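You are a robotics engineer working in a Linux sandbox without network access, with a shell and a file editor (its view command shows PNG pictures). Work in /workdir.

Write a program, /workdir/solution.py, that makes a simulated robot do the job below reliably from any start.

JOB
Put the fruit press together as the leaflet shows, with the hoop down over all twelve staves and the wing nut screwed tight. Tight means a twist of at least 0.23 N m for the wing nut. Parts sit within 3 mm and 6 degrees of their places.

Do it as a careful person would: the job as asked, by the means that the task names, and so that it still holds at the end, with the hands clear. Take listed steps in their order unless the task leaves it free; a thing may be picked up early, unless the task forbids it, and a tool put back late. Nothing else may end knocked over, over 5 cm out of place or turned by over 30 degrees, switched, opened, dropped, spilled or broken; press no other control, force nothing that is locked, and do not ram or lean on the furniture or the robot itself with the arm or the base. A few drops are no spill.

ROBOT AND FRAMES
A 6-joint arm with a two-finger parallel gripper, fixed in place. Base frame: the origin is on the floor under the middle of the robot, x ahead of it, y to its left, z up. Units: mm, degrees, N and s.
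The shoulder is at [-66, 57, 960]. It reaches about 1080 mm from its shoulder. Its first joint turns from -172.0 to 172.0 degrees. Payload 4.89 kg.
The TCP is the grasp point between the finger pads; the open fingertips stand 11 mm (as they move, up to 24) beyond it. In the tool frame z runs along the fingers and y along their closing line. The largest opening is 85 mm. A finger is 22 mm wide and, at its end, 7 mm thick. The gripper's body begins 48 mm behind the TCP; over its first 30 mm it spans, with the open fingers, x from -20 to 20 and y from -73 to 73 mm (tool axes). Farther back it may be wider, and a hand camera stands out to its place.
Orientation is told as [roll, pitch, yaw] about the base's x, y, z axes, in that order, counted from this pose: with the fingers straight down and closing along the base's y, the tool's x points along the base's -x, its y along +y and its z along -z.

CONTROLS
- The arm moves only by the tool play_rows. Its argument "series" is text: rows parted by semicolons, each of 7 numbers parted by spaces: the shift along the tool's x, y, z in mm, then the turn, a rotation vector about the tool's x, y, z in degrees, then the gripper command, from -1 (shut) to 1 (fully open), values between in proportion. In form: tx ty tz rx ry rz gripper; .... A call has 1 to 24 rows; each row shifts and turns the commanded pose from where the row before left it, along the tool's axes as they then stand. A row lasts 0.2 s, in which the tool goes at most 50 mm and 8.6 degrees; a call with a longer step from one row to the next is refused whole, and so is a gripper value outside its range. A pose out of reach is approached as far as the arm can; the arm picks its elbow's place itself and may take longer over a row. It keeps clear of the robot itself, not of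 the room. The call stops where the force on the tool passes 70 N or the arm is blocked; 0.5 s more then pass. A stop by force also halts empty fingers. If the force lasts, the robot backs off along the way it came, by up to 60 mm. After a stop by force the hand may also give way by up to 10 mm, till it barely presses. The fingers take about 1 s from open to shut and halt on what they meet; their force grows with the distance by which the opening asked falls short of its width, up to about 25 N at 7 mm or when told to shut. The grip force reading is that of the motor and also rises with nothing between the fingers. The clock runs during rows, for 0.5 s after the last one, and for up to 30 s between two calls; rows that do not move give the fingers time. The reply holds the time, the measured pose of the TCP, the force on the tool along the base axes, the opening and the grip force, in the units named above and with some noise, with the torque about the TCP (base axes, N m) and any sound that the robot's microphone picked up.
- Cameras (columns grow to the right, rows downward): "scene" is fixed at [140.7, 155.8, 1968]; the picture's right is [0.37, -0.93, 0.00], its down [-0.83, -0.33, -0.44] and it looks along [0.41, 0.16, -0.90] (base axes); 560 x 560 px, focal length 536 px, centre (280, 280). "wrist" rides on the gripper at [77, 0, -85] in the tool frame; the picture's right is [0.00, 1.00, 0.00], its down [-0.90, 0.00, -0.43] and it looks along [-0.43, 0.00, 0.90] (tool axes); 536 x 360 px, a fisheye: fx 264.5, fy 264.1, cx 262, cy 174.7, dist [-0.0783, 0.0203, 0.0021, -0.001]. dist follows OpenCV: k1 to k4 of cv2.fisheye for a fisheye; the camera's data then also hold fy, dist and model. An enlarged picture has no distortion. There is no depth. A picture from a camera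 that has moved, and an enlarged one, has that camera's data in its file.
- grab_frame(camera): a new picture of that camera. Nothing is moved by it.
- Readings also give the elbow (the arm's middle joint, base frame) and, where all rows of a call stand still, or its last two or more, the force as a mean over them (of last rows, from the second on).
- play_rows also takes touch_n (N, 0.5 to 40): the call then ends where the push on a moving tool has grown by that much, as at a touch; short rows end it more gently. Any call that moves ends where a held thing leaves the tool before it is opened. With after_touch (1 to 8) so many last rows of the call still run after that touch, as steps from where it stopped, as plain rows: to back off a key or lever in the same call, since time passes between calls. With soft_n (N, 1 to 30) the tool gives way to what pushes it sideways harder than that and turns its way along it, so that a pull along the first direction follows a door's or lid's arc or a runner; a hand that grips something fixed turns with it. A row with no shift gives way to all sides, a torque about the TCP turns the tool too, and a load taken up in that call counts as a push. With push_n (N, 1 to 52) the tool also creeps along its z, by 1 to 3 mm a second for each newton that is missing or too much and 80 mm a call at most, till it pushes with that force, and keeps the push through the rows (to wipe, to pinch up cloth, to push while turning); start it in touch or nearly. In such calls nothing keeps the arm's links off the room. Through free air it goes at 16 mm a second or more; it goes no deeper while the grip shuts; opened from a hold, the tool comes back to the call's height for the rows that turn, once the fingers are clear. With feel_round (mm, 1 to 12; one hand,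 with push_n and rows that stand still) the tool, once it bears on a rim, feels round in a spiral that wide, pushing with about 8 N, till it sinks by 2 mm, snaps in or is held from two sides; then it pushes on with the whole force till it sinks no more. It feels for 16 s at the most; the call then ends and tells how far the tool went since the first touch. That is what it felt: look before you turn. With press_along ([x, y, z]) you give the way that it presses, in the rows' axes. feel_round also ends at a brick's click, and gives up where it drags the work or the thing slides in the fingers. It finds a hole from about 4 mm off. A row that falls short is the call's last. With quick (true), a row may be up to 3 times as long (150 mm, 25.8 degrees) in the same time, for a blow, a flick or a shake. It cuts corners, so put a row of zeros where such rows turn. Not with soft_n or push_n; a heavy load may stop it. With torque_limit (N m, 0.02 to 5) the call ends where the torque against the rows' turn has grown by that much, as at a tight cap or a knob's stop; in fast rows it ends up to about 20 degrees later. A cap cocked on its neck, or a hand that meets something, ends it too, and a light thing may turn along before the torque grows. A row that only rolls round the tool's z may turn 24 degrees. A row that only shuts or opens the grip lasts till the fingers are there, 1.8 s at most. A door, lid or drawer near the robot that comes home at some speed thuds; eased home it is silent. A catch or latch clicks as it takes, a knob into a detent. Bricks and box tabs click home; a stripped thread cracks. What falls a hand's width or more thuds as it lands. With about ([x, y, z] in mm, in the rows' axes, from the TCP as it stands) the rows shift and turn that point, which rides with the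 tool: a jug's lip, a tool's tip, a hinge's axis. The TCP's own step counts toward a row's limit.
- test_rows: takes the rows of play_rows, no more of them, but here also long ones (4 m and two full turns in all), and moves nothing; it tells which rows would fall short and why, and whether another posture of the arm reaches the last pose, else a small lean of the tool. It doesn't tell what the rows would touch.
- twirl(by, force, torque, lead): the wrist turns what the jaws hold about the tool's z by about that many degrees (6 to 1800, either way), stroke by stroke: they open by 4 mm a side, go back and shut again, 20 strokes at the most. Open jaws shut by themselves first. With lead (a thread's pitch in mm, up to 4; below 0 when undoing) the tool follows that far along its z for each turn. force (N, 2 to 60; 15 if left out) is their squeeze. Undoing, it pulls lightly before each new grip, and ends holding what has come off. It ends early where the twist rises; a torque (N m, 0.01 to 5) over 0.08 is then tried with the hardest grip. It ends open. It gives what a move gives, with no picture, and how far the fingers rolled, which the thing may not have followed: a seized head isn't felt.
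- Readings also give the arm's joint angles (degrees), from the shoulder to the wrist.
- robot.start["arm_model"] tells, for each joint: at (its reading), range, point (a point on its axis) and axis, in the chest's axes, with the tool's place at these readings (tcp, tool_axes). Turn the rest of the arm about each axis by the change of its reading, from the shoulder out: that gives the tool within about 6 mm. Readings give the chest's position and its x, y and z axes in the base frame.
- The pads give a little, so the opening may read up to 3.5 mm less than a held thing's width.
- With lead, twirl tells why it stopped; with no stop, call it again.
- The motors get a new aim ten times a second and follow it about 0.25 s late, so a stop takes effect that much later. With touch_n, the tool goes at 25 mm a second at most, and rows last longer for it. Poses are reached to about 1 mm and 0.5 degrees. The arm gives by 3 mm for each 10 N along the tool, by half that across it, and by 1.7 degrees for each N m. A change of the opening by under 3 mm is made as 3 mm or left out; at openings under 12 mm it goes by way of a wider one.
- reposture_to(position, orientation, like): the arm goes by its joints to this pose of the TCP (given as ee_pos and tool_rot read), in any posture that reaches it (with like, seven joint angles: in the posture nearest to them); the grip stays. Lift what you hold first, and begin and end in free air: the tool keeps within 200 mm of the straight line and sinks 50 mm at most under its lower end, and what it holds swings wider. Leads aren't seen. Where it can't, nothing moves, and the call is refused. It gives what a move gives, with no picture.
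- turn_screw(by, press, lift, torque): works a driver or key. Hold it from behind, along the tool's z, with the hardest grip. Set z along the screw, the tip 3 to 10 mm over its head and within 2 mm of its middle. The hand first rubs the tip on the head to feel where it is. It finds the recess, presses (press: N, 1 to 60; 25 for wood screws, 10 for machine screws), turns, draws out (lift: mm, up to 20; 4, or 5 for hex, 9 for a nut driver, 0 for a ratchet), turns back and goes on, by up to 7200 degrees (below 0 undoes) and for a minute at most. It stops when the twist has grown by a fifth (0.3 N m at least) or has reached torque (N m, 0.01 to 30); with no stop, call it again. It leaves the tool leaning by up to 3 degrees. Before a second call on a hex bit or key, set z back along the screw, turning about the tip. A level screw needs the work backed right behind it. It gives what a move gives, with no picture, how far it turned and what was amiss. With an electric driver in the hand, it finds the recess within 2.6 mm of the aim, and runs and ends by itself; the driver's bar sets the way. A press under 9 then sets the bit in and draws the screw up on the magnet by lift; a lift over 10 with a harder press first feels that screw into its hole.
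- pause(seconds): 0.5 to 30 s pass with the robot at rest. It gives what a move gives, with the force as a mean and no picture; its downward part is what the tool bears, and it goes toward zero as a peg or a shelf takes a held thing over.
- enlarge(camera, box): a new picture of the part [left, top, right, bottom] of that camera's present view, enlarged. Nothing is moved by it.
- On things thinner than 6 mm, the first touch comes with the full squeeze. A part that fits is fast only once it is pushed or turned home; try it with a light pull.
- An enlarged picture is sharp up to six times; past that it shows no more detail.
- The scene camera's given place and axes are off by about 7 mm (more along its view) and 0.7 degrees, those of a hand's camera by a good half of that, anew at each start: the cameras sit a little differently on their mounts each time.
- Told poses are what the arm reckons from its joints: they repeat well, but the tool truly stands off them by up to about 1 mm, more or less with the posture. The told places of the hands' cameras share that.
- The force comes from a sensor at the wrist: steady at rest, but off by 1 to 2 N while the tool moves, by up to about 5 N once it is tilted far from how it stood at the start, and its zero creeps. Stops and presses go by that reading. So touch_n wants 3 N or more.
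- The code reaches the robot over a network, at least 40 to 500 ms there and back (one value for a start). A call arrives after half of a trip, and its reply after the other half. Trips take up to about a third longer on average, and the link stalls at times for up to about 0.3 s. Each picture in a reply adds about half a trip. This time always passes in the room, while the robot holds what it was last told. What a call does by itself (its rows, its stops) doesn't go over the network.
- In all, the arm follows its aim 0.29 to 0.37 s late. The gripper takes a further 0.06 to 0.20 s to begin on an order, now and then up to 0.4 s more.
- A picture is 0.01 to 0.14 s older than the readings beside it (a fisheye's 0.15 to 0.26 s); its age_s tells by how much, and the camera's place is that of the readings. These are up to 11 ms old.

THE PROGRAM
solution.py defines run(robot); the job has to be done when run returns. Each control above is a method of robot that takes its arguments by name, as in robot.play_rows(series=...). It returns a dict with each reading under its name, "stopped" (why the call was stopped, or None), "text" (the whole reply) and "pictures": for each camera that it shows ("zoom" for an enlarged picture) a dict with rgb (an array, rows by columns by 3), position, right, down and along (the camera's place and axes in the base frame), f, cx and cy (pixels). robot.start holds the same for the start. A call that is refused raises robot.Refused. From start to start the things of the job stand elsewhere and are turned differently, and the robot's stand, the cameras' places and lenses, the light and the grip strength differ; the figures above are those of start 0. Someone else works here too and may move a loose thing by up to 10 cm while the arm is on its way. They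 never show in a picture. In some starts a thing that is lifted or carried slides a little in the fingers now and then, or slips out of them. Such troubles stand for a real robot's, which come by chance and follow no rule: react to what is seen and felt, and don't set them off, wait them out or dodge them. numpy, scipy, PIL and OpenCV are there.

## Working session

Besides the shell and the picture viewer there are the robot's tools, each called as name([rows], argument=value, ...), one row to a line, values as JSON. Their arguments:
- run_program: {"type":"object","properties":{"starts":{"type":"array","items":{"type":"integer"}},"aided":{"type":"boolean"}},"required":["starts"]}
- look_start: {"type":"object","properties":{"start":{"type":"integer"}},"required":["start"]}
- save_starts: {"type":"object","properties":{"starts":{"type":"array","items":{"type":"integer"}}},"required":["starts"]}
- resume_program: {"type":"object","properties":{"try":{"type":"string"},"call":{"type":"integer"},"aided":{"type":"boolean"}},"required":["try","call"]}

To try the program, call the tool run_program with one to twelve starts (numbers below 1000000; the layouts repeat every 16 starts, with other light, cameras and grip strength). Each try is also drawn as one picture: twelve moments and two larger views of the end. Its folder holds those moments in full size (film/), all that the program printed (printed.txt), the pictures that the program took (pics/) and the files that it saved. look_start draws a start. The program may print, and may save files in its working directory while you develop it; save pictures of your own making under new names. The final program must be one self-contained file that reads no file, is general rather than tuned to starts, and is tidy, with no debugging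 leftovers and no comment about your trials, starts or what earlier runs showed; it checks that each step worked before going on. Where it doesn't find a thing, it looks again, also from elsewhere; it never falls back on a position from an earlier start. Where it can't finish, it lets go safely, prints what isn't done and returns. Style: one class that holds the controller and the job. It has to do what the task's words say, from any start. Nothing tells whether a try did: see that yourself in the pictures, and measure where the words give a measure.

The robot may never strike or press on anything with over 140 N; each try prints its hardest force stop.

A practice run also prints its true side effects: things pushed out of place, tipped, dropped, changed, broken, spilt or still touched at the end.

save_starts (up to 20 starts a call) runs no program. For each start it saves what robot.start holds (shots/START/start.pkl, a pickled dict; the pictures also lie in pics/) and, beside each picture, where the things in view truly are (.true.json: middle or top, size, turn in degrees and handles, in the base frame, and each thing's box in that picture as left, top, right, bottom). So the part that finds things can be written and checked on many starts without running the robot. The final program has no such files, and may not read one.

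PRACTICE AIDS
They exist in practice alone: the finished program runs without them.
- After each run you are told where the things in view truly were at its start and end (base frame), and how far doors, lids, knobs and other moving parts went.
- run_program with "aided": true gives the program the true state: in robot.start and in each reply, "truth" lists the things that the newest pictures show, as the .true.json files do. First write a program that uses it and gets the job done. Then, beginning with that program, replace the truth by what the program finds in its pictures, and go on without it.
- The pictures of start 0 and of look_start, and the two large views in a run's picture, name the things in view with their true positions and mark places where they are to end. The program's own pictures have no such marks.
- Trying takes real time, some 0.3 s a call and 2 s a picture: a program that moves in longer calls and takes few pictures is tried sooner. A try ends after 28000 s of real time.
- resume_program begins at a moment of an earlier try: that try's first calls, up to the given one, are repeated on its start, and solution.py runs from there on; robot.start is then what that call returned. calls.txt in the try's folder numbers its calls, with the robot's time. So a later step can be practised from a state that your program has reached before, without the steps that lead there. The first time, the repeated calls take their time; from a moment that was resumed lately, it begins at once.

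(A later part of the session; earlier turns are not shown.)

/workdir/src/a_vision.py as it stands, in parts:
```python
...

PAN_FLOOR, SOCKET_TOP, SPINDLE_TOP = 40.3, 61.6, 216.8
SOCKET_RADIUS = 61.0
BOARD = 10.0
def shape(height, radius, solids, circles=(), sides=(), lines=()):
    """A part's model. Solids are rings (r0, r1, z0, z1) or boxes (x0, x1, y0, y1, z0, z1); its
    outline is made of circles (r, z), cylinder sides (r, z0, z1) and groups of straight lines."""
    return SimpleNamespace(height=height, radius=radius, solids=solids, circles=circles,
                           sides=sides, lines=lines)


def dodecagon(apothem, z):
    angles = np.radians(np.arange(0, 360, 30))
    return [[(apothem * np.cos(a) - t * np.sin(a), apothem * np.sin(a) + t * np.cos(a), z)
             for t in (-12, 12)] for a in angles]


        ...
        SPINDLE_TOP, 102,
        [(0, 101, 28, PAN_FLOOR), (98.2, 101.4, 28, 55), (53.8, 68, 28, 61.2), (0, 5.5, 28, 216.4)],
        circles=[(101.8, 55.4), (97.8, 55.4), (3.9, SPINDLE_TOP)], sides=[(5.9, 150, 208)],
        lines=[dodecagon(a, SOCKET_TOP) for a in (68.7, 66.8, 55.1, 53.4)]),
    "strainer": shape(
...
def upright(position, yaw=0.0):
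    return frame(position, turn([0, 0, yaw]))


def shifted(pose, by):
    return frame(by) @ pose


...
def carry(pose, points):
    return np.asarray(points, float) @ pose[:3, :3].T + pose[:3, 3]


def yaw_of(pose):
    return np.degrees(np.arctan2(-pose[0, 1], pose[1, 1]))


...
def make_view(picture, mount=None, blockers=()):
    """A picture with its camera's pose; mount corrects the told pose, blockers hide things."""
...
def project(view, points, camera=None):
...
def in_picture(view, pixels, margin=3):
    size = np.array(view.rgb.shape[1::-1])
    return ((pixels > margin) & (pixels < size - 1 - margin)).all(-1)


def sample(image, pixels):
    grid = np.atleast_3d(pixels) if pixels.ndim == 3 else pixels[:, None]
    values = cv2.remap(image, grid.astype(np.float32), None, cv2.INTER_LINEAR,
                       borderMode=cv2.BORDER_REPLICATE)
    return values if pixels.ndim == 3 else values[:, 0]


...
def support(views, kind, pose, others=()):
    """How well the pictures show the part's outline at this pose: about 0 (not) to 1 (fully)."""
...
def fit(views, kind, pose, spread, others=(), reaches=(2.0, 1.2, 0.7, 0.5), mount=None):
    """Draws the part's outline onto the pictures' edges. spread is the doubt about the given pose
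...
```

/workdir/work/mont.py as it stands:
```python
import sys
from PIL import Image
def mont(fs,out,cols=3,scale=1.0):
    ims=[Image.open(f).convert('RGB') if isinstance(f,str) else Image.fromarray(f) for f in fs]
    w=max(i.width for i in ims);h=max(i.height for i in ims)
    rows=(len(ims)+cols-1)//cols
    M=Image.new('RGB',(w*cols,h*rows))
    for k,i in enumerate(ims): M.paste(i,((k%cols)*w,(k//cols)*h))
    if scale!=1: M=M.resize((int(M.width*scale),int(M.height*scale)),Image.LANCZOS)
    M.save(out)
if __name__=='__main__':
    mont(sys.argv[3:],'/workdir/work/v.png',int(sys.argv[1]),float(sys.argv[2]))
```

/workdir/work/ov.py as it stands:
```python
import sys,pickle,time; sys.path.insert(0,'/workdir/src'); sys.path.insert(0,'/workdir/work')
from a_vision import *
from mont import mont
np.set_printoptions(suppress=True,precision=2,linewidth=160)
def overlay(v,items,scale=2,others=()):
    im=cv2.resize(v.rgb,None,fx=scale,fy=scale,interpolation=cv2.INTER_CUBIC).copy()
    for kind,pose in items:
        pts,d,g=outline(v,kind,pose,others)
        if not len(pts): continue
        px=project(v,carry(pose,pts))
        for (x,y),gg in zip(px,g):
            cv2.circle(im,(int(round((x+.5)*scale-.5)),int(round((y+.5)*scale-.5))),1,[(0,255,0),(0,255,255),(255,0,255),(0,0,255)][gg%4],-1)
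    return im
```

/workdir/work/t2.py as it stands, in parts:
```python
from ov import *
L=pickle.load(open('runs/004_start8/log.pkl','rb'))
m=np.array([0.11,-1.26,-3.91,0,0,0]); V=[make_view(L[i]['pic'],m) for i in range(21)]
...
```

View /workdir/work/v.png

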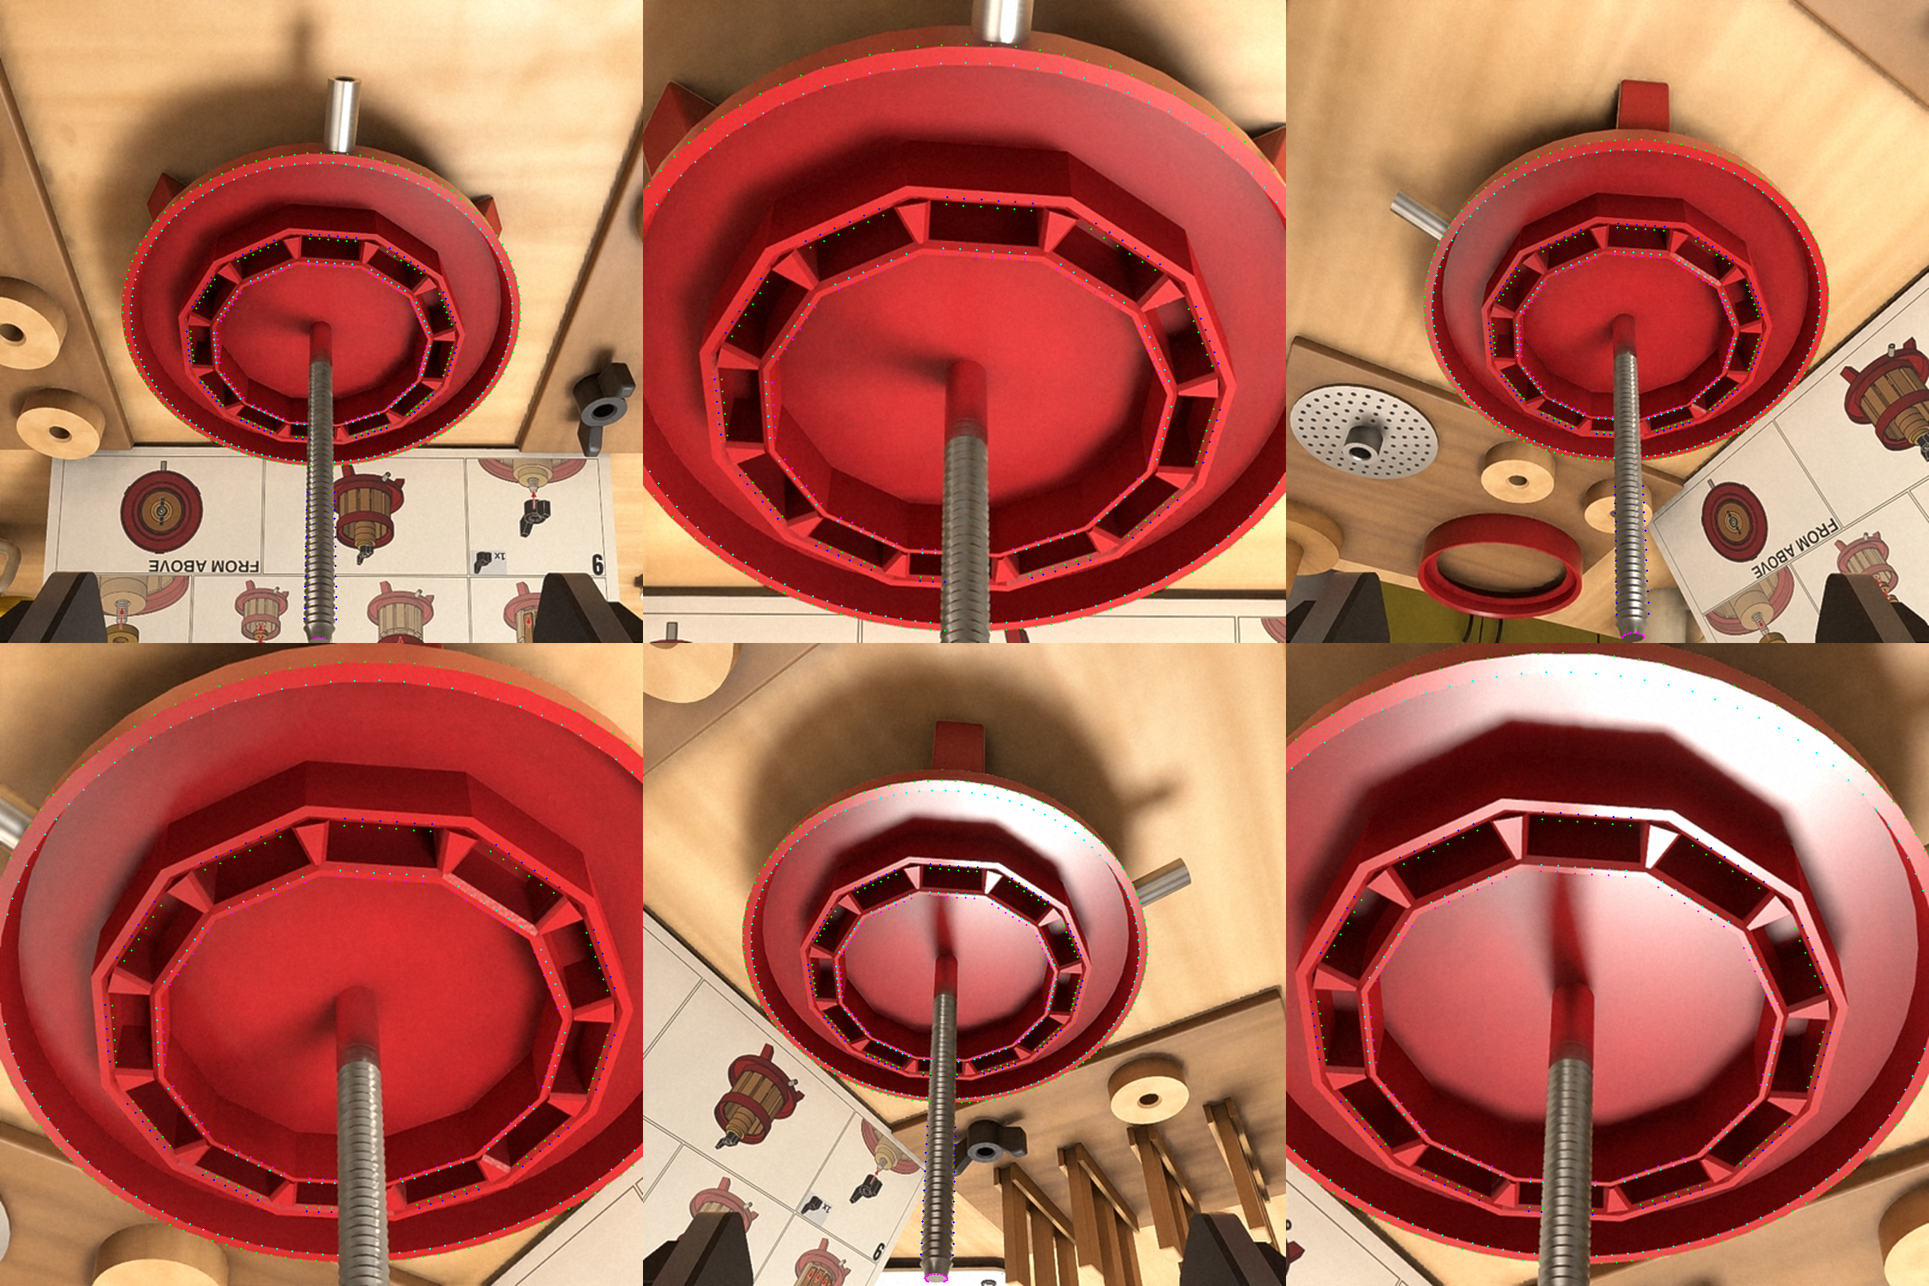

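```bash
cd /workdir && cat > work/t3.py <<'EOF'
from ov import *
import matplotlib
L=pickle.load(open('runs/004_start8/log.pkl','rb'))
m=np.array([0.11,-1.26,-3.91,0,0,0]); V=[make_view(L[i]['pic'],m) for i in range(23)]
p=upright([560.84,294.94,899.85],-4.27)
A=np.arange(50,74,.1); Z=np.arange(54,70,.1)
S=np.zeros((len(Z),len(A)))
aa,zz=np.meshgrid(A,Z)
for v in V:
    g=cv2.GaussianBlur(np.sqrt(v.rgb.astype(np.float32))*16,(0,0),.6)
    gx,gy=(cv2.Sobel(g,cv2.CV_32F,*o,scale=1/8) for o in((1,0),(0,1)))
    mag=np.sqrt((gx*gx+gy*gy).sum(2))
    for a in np.radians(np.arange(0,360,30)):
        prof=0
        for t in (-8,-4,0,4,8):
            P=np.stack([aa*np.cos(a)-t*np.sin(a),aa*np.sin(a)+t*np.cos(a),zz],-1)
            px=project(v,carry(p,P))
            prof=prof+sample(mag,px)*in_picture(v,px)
        S+=prof/(prof.max()+20)
im=np.clip((S-S.min())/(S.max()-S.min())*255,0,255).astype(np.uint8)[::-1]
im=cv2.applyColorMap(cv2.resize(im,None,fx=5,fy=5),cv2.COLORMAP_JET)[...,::-1].copy()
for a in range(50,74,2): cv2.putText(im,str(a),((a-50)*50,im.shape[0]-5),0,.5,(255,255,255)); cv2.line(im,((a-50)*50,0),((a-50)*50,900),(255,255,255),1)
for z in range(54,70,2): cv2.putText(im,str(z),(2,im.shape[0]-(z-54)*50),0,.5,(255,255,255)); cv2.line(im,(0,im.shape[0]-(z-54)*50),(1300,im.shape[0]-(z-54)*50),(255,255,255),1)
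mont([im],'work/v.png',1)
for i,j in np.argwhere((S==maximum_filter(S,9))&(S>S.min()+.4*np.ptp(S))): print(round(A[j],1),round(Z[i],1),round(S[i,j]))
EOF
sed -i '/import matplotlib/d' work/t3.py; python work/t3.py
```

```text
55.5 54.2 83
68.3 56.9 78
54.6 57.1 86
69.4 57.9 68
67.3 60.3 115
56.6 60.4 118
53.5 61.7 118
71.4 61.8 71
55.2 62.0 100
68.6 63.0 73
56.1 63.3 94
54.8 63.9 89
53.1 64.0 121
68.4 64.1 73
70.5 66.1 59
66.1 66.2 85
55.0 69.9 73
```

View /workdir/work/v.png

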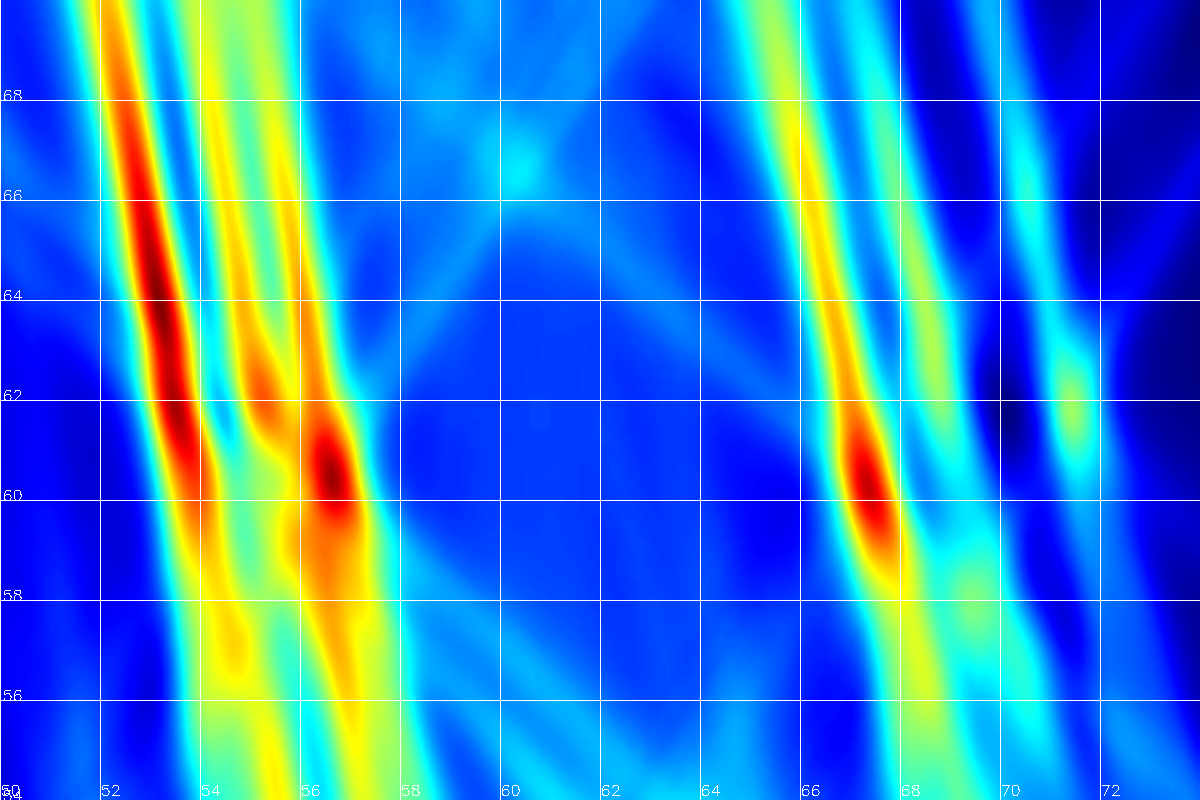

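```bash
cd /workdir && python - <<'EOF'
s=open('src/a_vision.py').read()
s=s.replace("PAN_FLOOR, SOCKET_TOP, SPINDLE_TOP = 40.3, 61.6, 216.8\nSOCKET_RADIUS = 61.0","PAN_FLOOR, SOCKET_TOP, SPINDLE_TOP = 40.0, 62.0, 217.0\nSOCKET_RADIUS = 62.0")
s=s.replace('''def dodecagon(apothem, z):
    angles = np.radians(np.arange(0, 360, 30))
    return [[(apothem * np.cos(a) - t * np.sin(a), apothem * np.sin(a) + t * np.cos(a), z)
             for t in (-12, 12)] for a in angles]
''','''def at_each_socket(*lines):
    """Lines given for one socket, repeated for all twelve."""
    return [Rotation.from_euler("z", angle, degrees=True).apply(line)
            for angle in range(0, 360, 30) for line in lines]
''')
s=s.replace('''(53.8, 68, 28, 61.2)''','''(54.8, 55.8, 28, 61), (69.5, 71, 28, 61.4)''')
s=s.replace('''lines=[dodecagon(a, SOCKET_TOP) for a in (68.7, 66.8, 55.1, 53.4)]),''','''lines=[at_each_socket([(r, -12, z), (r, 12, z)])
               for r, z in ((53.5, 62), (56.6, 60.4), (67.4, 60.4), (71.4, 62))]
        + [at_each_socket(*[[(58, y, 60.4), (66, y, 60.4)] for y in (-13.4, 13.4)])]),''')
open('src/a_vision.py','w').write(s)
EOF
cat > work/t3.py <<'EOF'
from ov import *
L=pickle.load(open('runs/004_start8/log.pkl','rb'))
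m=np.array([0.11,-1.26,-3.91,0,0,0]); V=[make_view(L[i]['pic'],m) for i in range(23)]
p=upright([560.84,294.94,899.85],-4.27)
for it in range(2):
    p=fit(V,'pan',p,[3,3,5,0,0,3],mount=m,reaches=(.7,.5,.4,.4)); print(p[:3,3],yaw_of(p),m,[round(support([v],'pan',p),2) for v in V])
for v in V:
    q=fit([v],'pan',shifted(p,[1,-1,0]),[3,3,0,0,0,3]); print((q-p)[:3,3],round(yaw_of(q)-yaw_of(p),2),end='; ')
def emap(fn,A,Z):
    aa,zz=np.meshgrid(A,Z); S=0
    for v in V:
        g=cv2.GaussianBlur(np.sqrt(v.rgb.astype(np.float32))*16,(0,0),.6)
        gx,gy=(cv2.Sobel(g,cv2.CV_32F,*o,scale=1/8) for o in((1,0),(0,1)))
        mag=np.sqrt((gx*gx+gy*gy).sum(2))
        for a in np.arange(0,360,30):
            prof=0
            for P in fn(aa,zz):
                px=project(v,carry(p@upright([0,0,0],a),P)); prof=prof+sample(mag,px)*in_picture(v,px)
            S=S+prof/(prof.max()+20)
    print()
    print([(round(A[j],1),round(Z[i],1),round(float(S[i,j]))) for i,j in np.argwhere((S==maximum_filter(S,9))&(S>S.min()+.4*np.ptp(S)))])
emap(lambda a,z:[np.stack([a,0*a+t,z],-1) for t in(-8,-4,0,4,8)],np.arange(50,74,.1),np.arange(58,65,.1))
for s in (-1,1): emap(lambda a,z:[np.stack([0*a+t,s*a,z],-1) for t in(59,60.5,62,63.5,65)],np.arange(11,18,.1),np.arange(56,66,.1))
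emap(lambda a,z:[np.stack([a*np.cos(t),a*np.sin(t),z],-1) for t in(-.2,-.1,0,.1,.2)],np.arange(95,105,.1),np.arange(50,60,.1))
emap(lambda a,z:[np.stack([a*np.cos(t),a*np.sin(t),z],-1) for t in(-.2,-.1,0,.1,.2)],np.arange(2,8,.1),np.arange(208,222,.1))
EOF
python work/t3.py | sed 's/np.float64//g'
```

```text
[560.76 295.03 899.32] -3.993619486921085 [-0.74 -3.   -3.6  -0.23  0.22 -0.19] [0.75, 0.8, 0.82, 0.81, 0.84, 0.8, 0.72, 0.82, 0.82, 0.77, 0.83, 0.85, 0.76, 0.73, 0.51, 0.81, 0.85, 0.41, 0.65, 0.76, 0.24, 0.74, 0.85]
[560.76 295.03 899.32] -3.992809365317374 [-0.74 -3.   -3.61 -0.23  0.22 -0.19] [0.75, 0.8, 0.82, 0.81, 0.84, 0.81, 0.72, 0.82, 0.82, 0.77, 0.83, 0.85, 0.76, 0.73, 0.51, 0.82, 0.85, 0.41, 0.65, 0.76, 0.23, 0.74, 0.85]
[-0.04  0.12  0.  ] -0.1; [0.01 0.16 0.  ] 0.01; [0.03 0.13 0.  ] 0.01; [-0.08  0.04  0.  ] 0.02; [-0.09 -0.04  0.  ] 0.01; [ 0.03 -0.17  0.  ] 0.01; [ 0.11 -0.08  0.  ] 0.62; [-0.05  0.01  0.  ] 0.01; [-0.06 -0.    0.  ] 0.02; [0.14 0.09 0.  ] -0.88; [-0.01 -0.01  0.  ] -0.0; [0.05 0.02 0.  ] -0.05; [ 0.21 -0.22  0.  ] -0.02; [ 0.28 -0.21  0.  ] 0.02; [-0.58 -0.2   0.  ] -0.03; [0.03 0.01 0.  ] -0.01; [ 0.05 -0.    0.  ] 0.0; [-0.65  0.85  0.  ] 0.02; [-0.18 -0.31  0.  ] 0.02; [-0.15 -0.07  0.  ] 0.04; [-0.8  -1.13  0.  ] -0.04; [0.11 0.01 0.  ] 0.04; [0.06 0.04 0.  ] 0.02; 
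[((69.6), (58.1), 80), ((55.7), (59.0), 103), ((56.6), (60.4), 137), ((67.3), (60.4), 137), ((53.5), (61.8), 142), ((71.4), (61.9), 84), ((55.1), (62.1), 118), ((68.7), (62.4), 82), ((53.2), (63.7), 129), ((68.2), (64.8), 74)]

[((17.9), (56.0), 71), ((14.6), (58.9), 121), ((13.3), (60.3), 140), ((14.5), (62.0), 151), ((13.2), (63.1), 103)]

[((17.5), (56.0), 72), ((13.2), (56.3), 102), ((14.6), (58.8), 126), ((13.3), (60.3), 142), ((14.5), (62.0), 155), ((13.2), (63.0), 105), ((17.9), (65.9), 71)]

[((99.4), (50.4), 78), ((103.3), (50.9), 65), ((101.8), (55.7), 82), ((97.7), (55.8), 125)]

[((6.1), (208.4), 75), ((2.9), (208.8), 57), ((6.0), (211.4), 89), ((4.0), (216.5), 124)]
```

```bash
cd /workdir && cat > work/t2.py <<'EOF'
from ov import *
L=pickle.load(open('runs/004_start8/log.pkl','rb'))
m=np.array([-0.74,-3,-3.61,-.23,.22,-.19]); V=[make_view(L[i]['pic'],m) for i in range(21)]
p=upright([560.76,295.03,899.32],-3.99)
print([round(np.linalg.norm(V[i].pose[:3,3]-carry(p,[0,0,217]))) for i in (2,5,8,14,17,20)])
mont([overlay(V[i],[('pan',p)],1.5) for i in (2,5,8,14,17,20)],'work/v.png',3,0.7)
EOF
python work/t2.py
```

```text
[168, 167, 166, 240, 234, 234]
```

View /workdir/work/v.png

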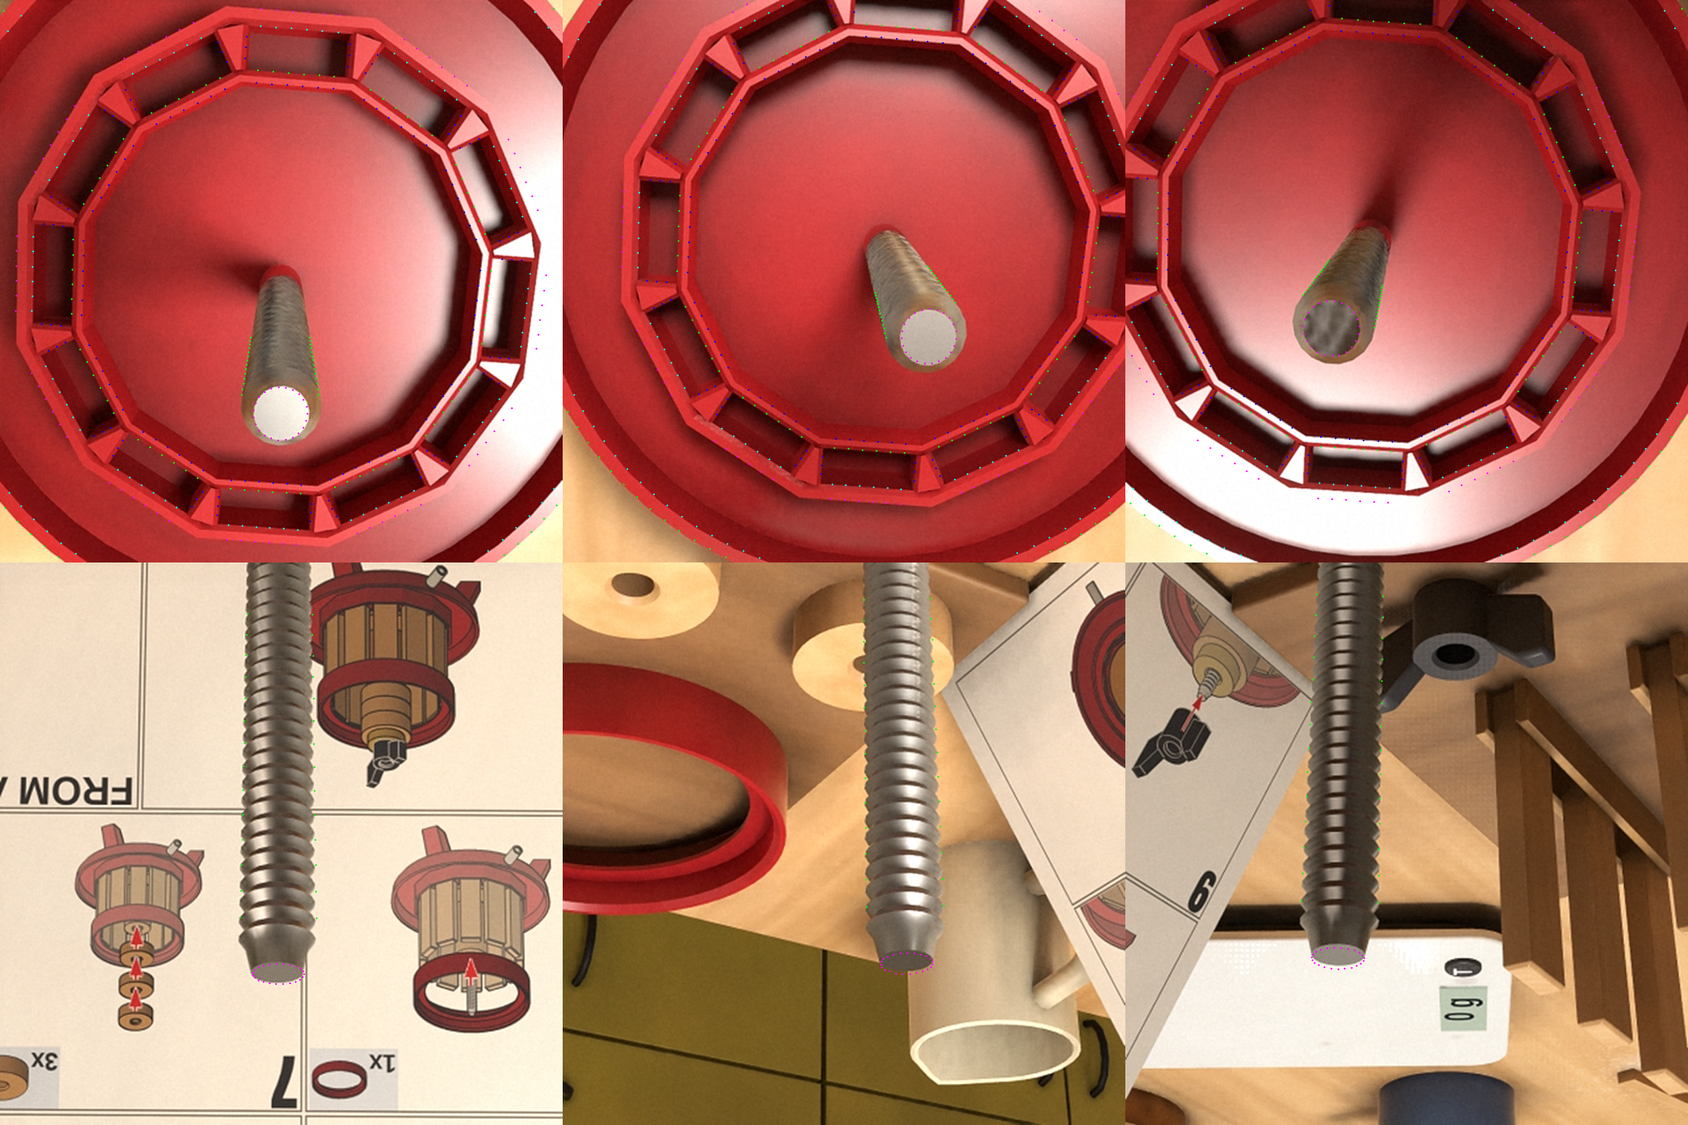

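```bash
cd /workdir && sed -i 's/PAN_FLOOR, SOCKET_TOP, SPINDLE_TOP = 40.0, 62.0, 217.0/PAN_FLOOR, SOCKET_TOP, SPINDLE_TOP = 40.0, 62.0, 216.5/; s/circles=\[(101.8, 55.4), (97.8, 55.4), (3.9, SPINDLE_TOP)\], sides=\[(5.9, 150, 208)\]/circles=[(101.8, 55.8), (97.7, 55.8), (4, SPINDLE_TOP)], sides=[(5.7, 150, 208)]/; s/(0, 5.5, 28, 216.4)/(0, 5.5, 28, 216.1)/' src/a_vision.py && python - <<'EOF'
import pickle,json,numpy as np
for n in (0,5,11):
    s=pickle.load(open(f'shots/{n}/start.pkl','rb'))
    if n==0:
        print([k for k in s]); print(s['arm_model'])
        print({k:v for k,v in s['pictures']['wrist'].items() if k!='rgb'})
    print(s['ee_pos'],s['tool_rot'],s['joint angles'],s['chest position'],s['chest axes'])
for n in range(16):
    s=pickle.load(open(f'shots/{n}/start.pkl','rb')); print(n,s['ee_pos'],s['tool_rot'],s['chest position'])
EOF
ls pics runs/002_start11/pics runs/003_start11/pics | head -60
```

```text
['stopped', 'text', 'time', 'ee_pos', 'tool_rot', 'force', 'moment', 'gripper_width', 'gripper_force', 'joint angles', 'elbow', 'chest position', 'chest axes', 'pictures', 'arm_model']
{'at': [65.62, -3.94, 0.0, 85.17, 81.19, 89.94, 65.5], 'range': [[-170.0, 170.0], [-95.0, 112.0], [0.0, 0.0], [2.0, 164.0], [-66.0, 273.0], [-170.0, 170.0], [-175.0, 175.0]], 'point': [[60.0, 0.0, 0.0], [-65.7, 57.0, 0.0], [-65.7, 57.0, 0.0], [41.6, -23.7, 424.0], [201.5, 329.2, 483.7], [85.8, 381.6, 483.7], [127.0, 472.7, 383.7]], 'axis': [[0.0, 0.0, 1.0], [-0.9108, 0.4128, 0.0], [0.0, 0.0, 0.0], [-0.9108, 0.4128, 0.0], [0.9108, -0.4128, 0.0], [-0.4128, -0.9108, 0.0007], [-0.0012, -0.0003, -1.0]], 'slides': [False, False, False, False, False, False, False], 'tcp': [126.8, 472.6, 241.6], 'tool_axes': [[-1.0, -0.002, 0.0012], [-0.002, 1.0, -0.0003], [-0.0012, -0.0003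, -1.0]]}
{'position': array([  50.3,  472.9, 1285.6]), 'right': array([-0.0013,  1.    , -0.0011]), 'down': array([0.9028, 0.0017, 0.4301]), 'along': array([ 4.301e-01, -4.000e-04, -9.028e-01]), 'f': 264.5, 'cx': 262.0, 'cy': 174.7, 'fy': 264.1, 'dist': array([-0.0783,  0.0203,  0.0021, -0.001 ]), 'model': 'fisheye', 'age_s': 0.24}
[126.9, 472.6, 1201.5] [0.0, 0.1, 0.1] [65.6, -3.9, 0.0, 85.2, 81.2, 89.9, 65.5] [-0.1, -0.0, 959.9] [[1.0, 0.0, 0.0], [0.0, 1.0, 0.0], [0.0, 0.0, 1.0]]
[478.4, 291.8, 1194.1] [0.0, 0.0, 0.0] [19.6, 0.5, 0.0, 82.0, 82.5, 90.0, 19.6] [-0.1, -0.1, 960.0] [[1.0, 0.0, 0.0], [0.0, 1.0, 0.0], [0.0, 0.0, 1.0]]
[316.9, 224.4, 1278.2] [-0.1, 0.0, 0.0] [18.1, -19.8, 0.0, 85.6, 65.8, 90.1, 18.1] [0.0, 0.1, 959.9] [[1.0, 0.0, 0.0], [0.0, 1.0, 0.0], [0.0, 0.0, 1.0]]
0 [126.9, 472.6, 1201.5] [0.0, 0.1, 0.1] [-0.1, -0.0, 959.9]
1 [416.2, 227.8, 1271.3] [0.1, -0.1, 0.0] [-0.1, 0.1, 959.9]
2 [431.0, 198.3, 1259.1] [0.1, 0.0, 0.0] [0.0, 0.2, 960.1]
3 [473.6, -17.8, 1276.1] [0.0, 0.0, 0.1] [0.1, 0.0, 960.1]
4 [433.5, -23.0, 1228.6] [0.0, 0.0, 0.0] [-0.1, 0.2, 960.1]
5 [478.4, 291.8, 1194.1] [0.0, 0.0, 0.0] [-0.1, -0.1, 960.0]
6 [473.6, -9.0, 1230.2] [0.1, 0.0, 0.0] [-0.2, -0.1, 960.1]
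7 [262.6, 404.3, 1216.6] [0.0, 0.0, 0.0] [0.0, 0.1, 960.1]
8 [467.2, 37.6, 1274.1] [0.0, 0.0, 0.0] [0.1, -0.0, 959.9]
9 [126.1, 452.4, 1198.9] [0.0, 0.0, 0.0] [-0.1, 0.2, 960.2]
10 [210.2, 425.2, 1252.0] [0.0, 0.0, 0.0] [0.0, 0.1, 960.1]
11 [316.9, 224.4, 1278.2] [-0.1, 0.0, 0.0] [0.0, 0.1, 959.9]
12 [496.0, 43.9, 1259.8] [0.0, 0.0, 0.0] [-0.3, 0.0, 960.2]
13 [196.1, 514.8, 1186.0] [0.0, 0.0, 0.0] [0.1, -0.1, 960.0]
14 [446.1, 36.2, 1248.3] [0.0, -0.1, 0.1] [0.0, 0.0, 960.0]
15 [211.3, 424.8, 1219.4] [0.1, -0.1, 0.1] [-0.1, 0.1, 959.9]
pics:

runs/002_start11/pics:
000_scene.json
000_scene.png
000_wrist.json
000_wrist.png
001_zoom.json
001_zoom.png
002_zoom.json
002_zoom.png
003_zoom.json
003_zoom.png
004_zoom.json
004_zoom.png
005_zoom.json
005_zoom.png
006_zoom.json
006_zoom.png
007_zoom.json
007_zoom.png
008_zoom.json
008_zoom.png
009_zoom.json
009_zoom.png
010_zoom.json
010_zoom.png
011_zoom.json
011_zoom.png
012_zoom.json
012_zoom.png
013_zoom.json
013_zoom.png
014_zoom.json
014_zoom.png
015_zoom.json
015_zoom.png
016_zoom.json
016_zoom.png

runs/003_start11/pics:
000_scene.json
000_scene.png
000_wrist.json
000_wrist.png
003_wrist.json
003_wrist.png
004_zoom.json
004_zoom.png
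005_zoom.json
005_zoom.png
008_wrist.json
008_wrist.png
009_zoom.json
009_zoom.png
011_wrist.json
011_wrist.png
012_zoom.json
012_zoom.png
016_wrist.json
```

```bash
cd /workdir && python work/mont.py 6 0.5 runs/002_start11/pics/0{01,02,03,04,05,06,07,08,09,10,11,12,13,14,15,16}_zoom.png
```

```text
(no output)
```

View /workdir/work/v.png

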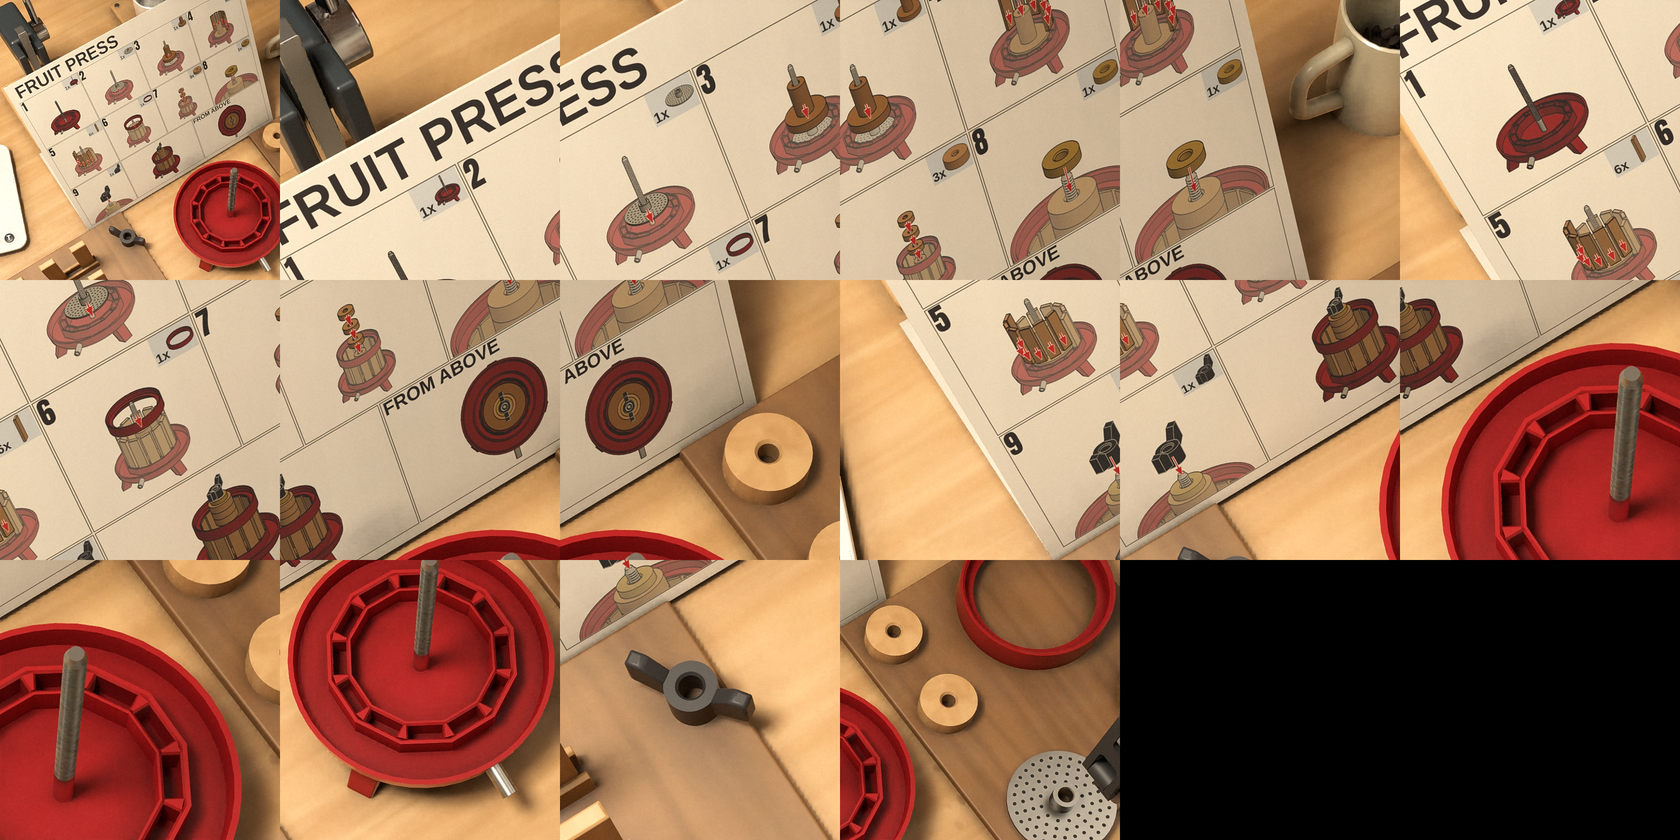

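```bash
cd /workdir && python - <<'EOF'
from PIL import Image
import sys; sys.path.insert(0,'work')
from mont import mont
import numpy as np
a=Image.open('runs/002_start11/pics/010_zoom.png').convert('RGB').crop((260,0,560,260)).resize((900,780),Image.LANCZOS)
b=Image.open('runs/002_start11/pics/004_zoom.png').convert('RGB').crop((260,0,560,260)).resize((900,780),Image.LANCZOS)
mont([np.array(a),np.array(b)],'work/v.png',2)
EOF
```

```text
(no output)
```

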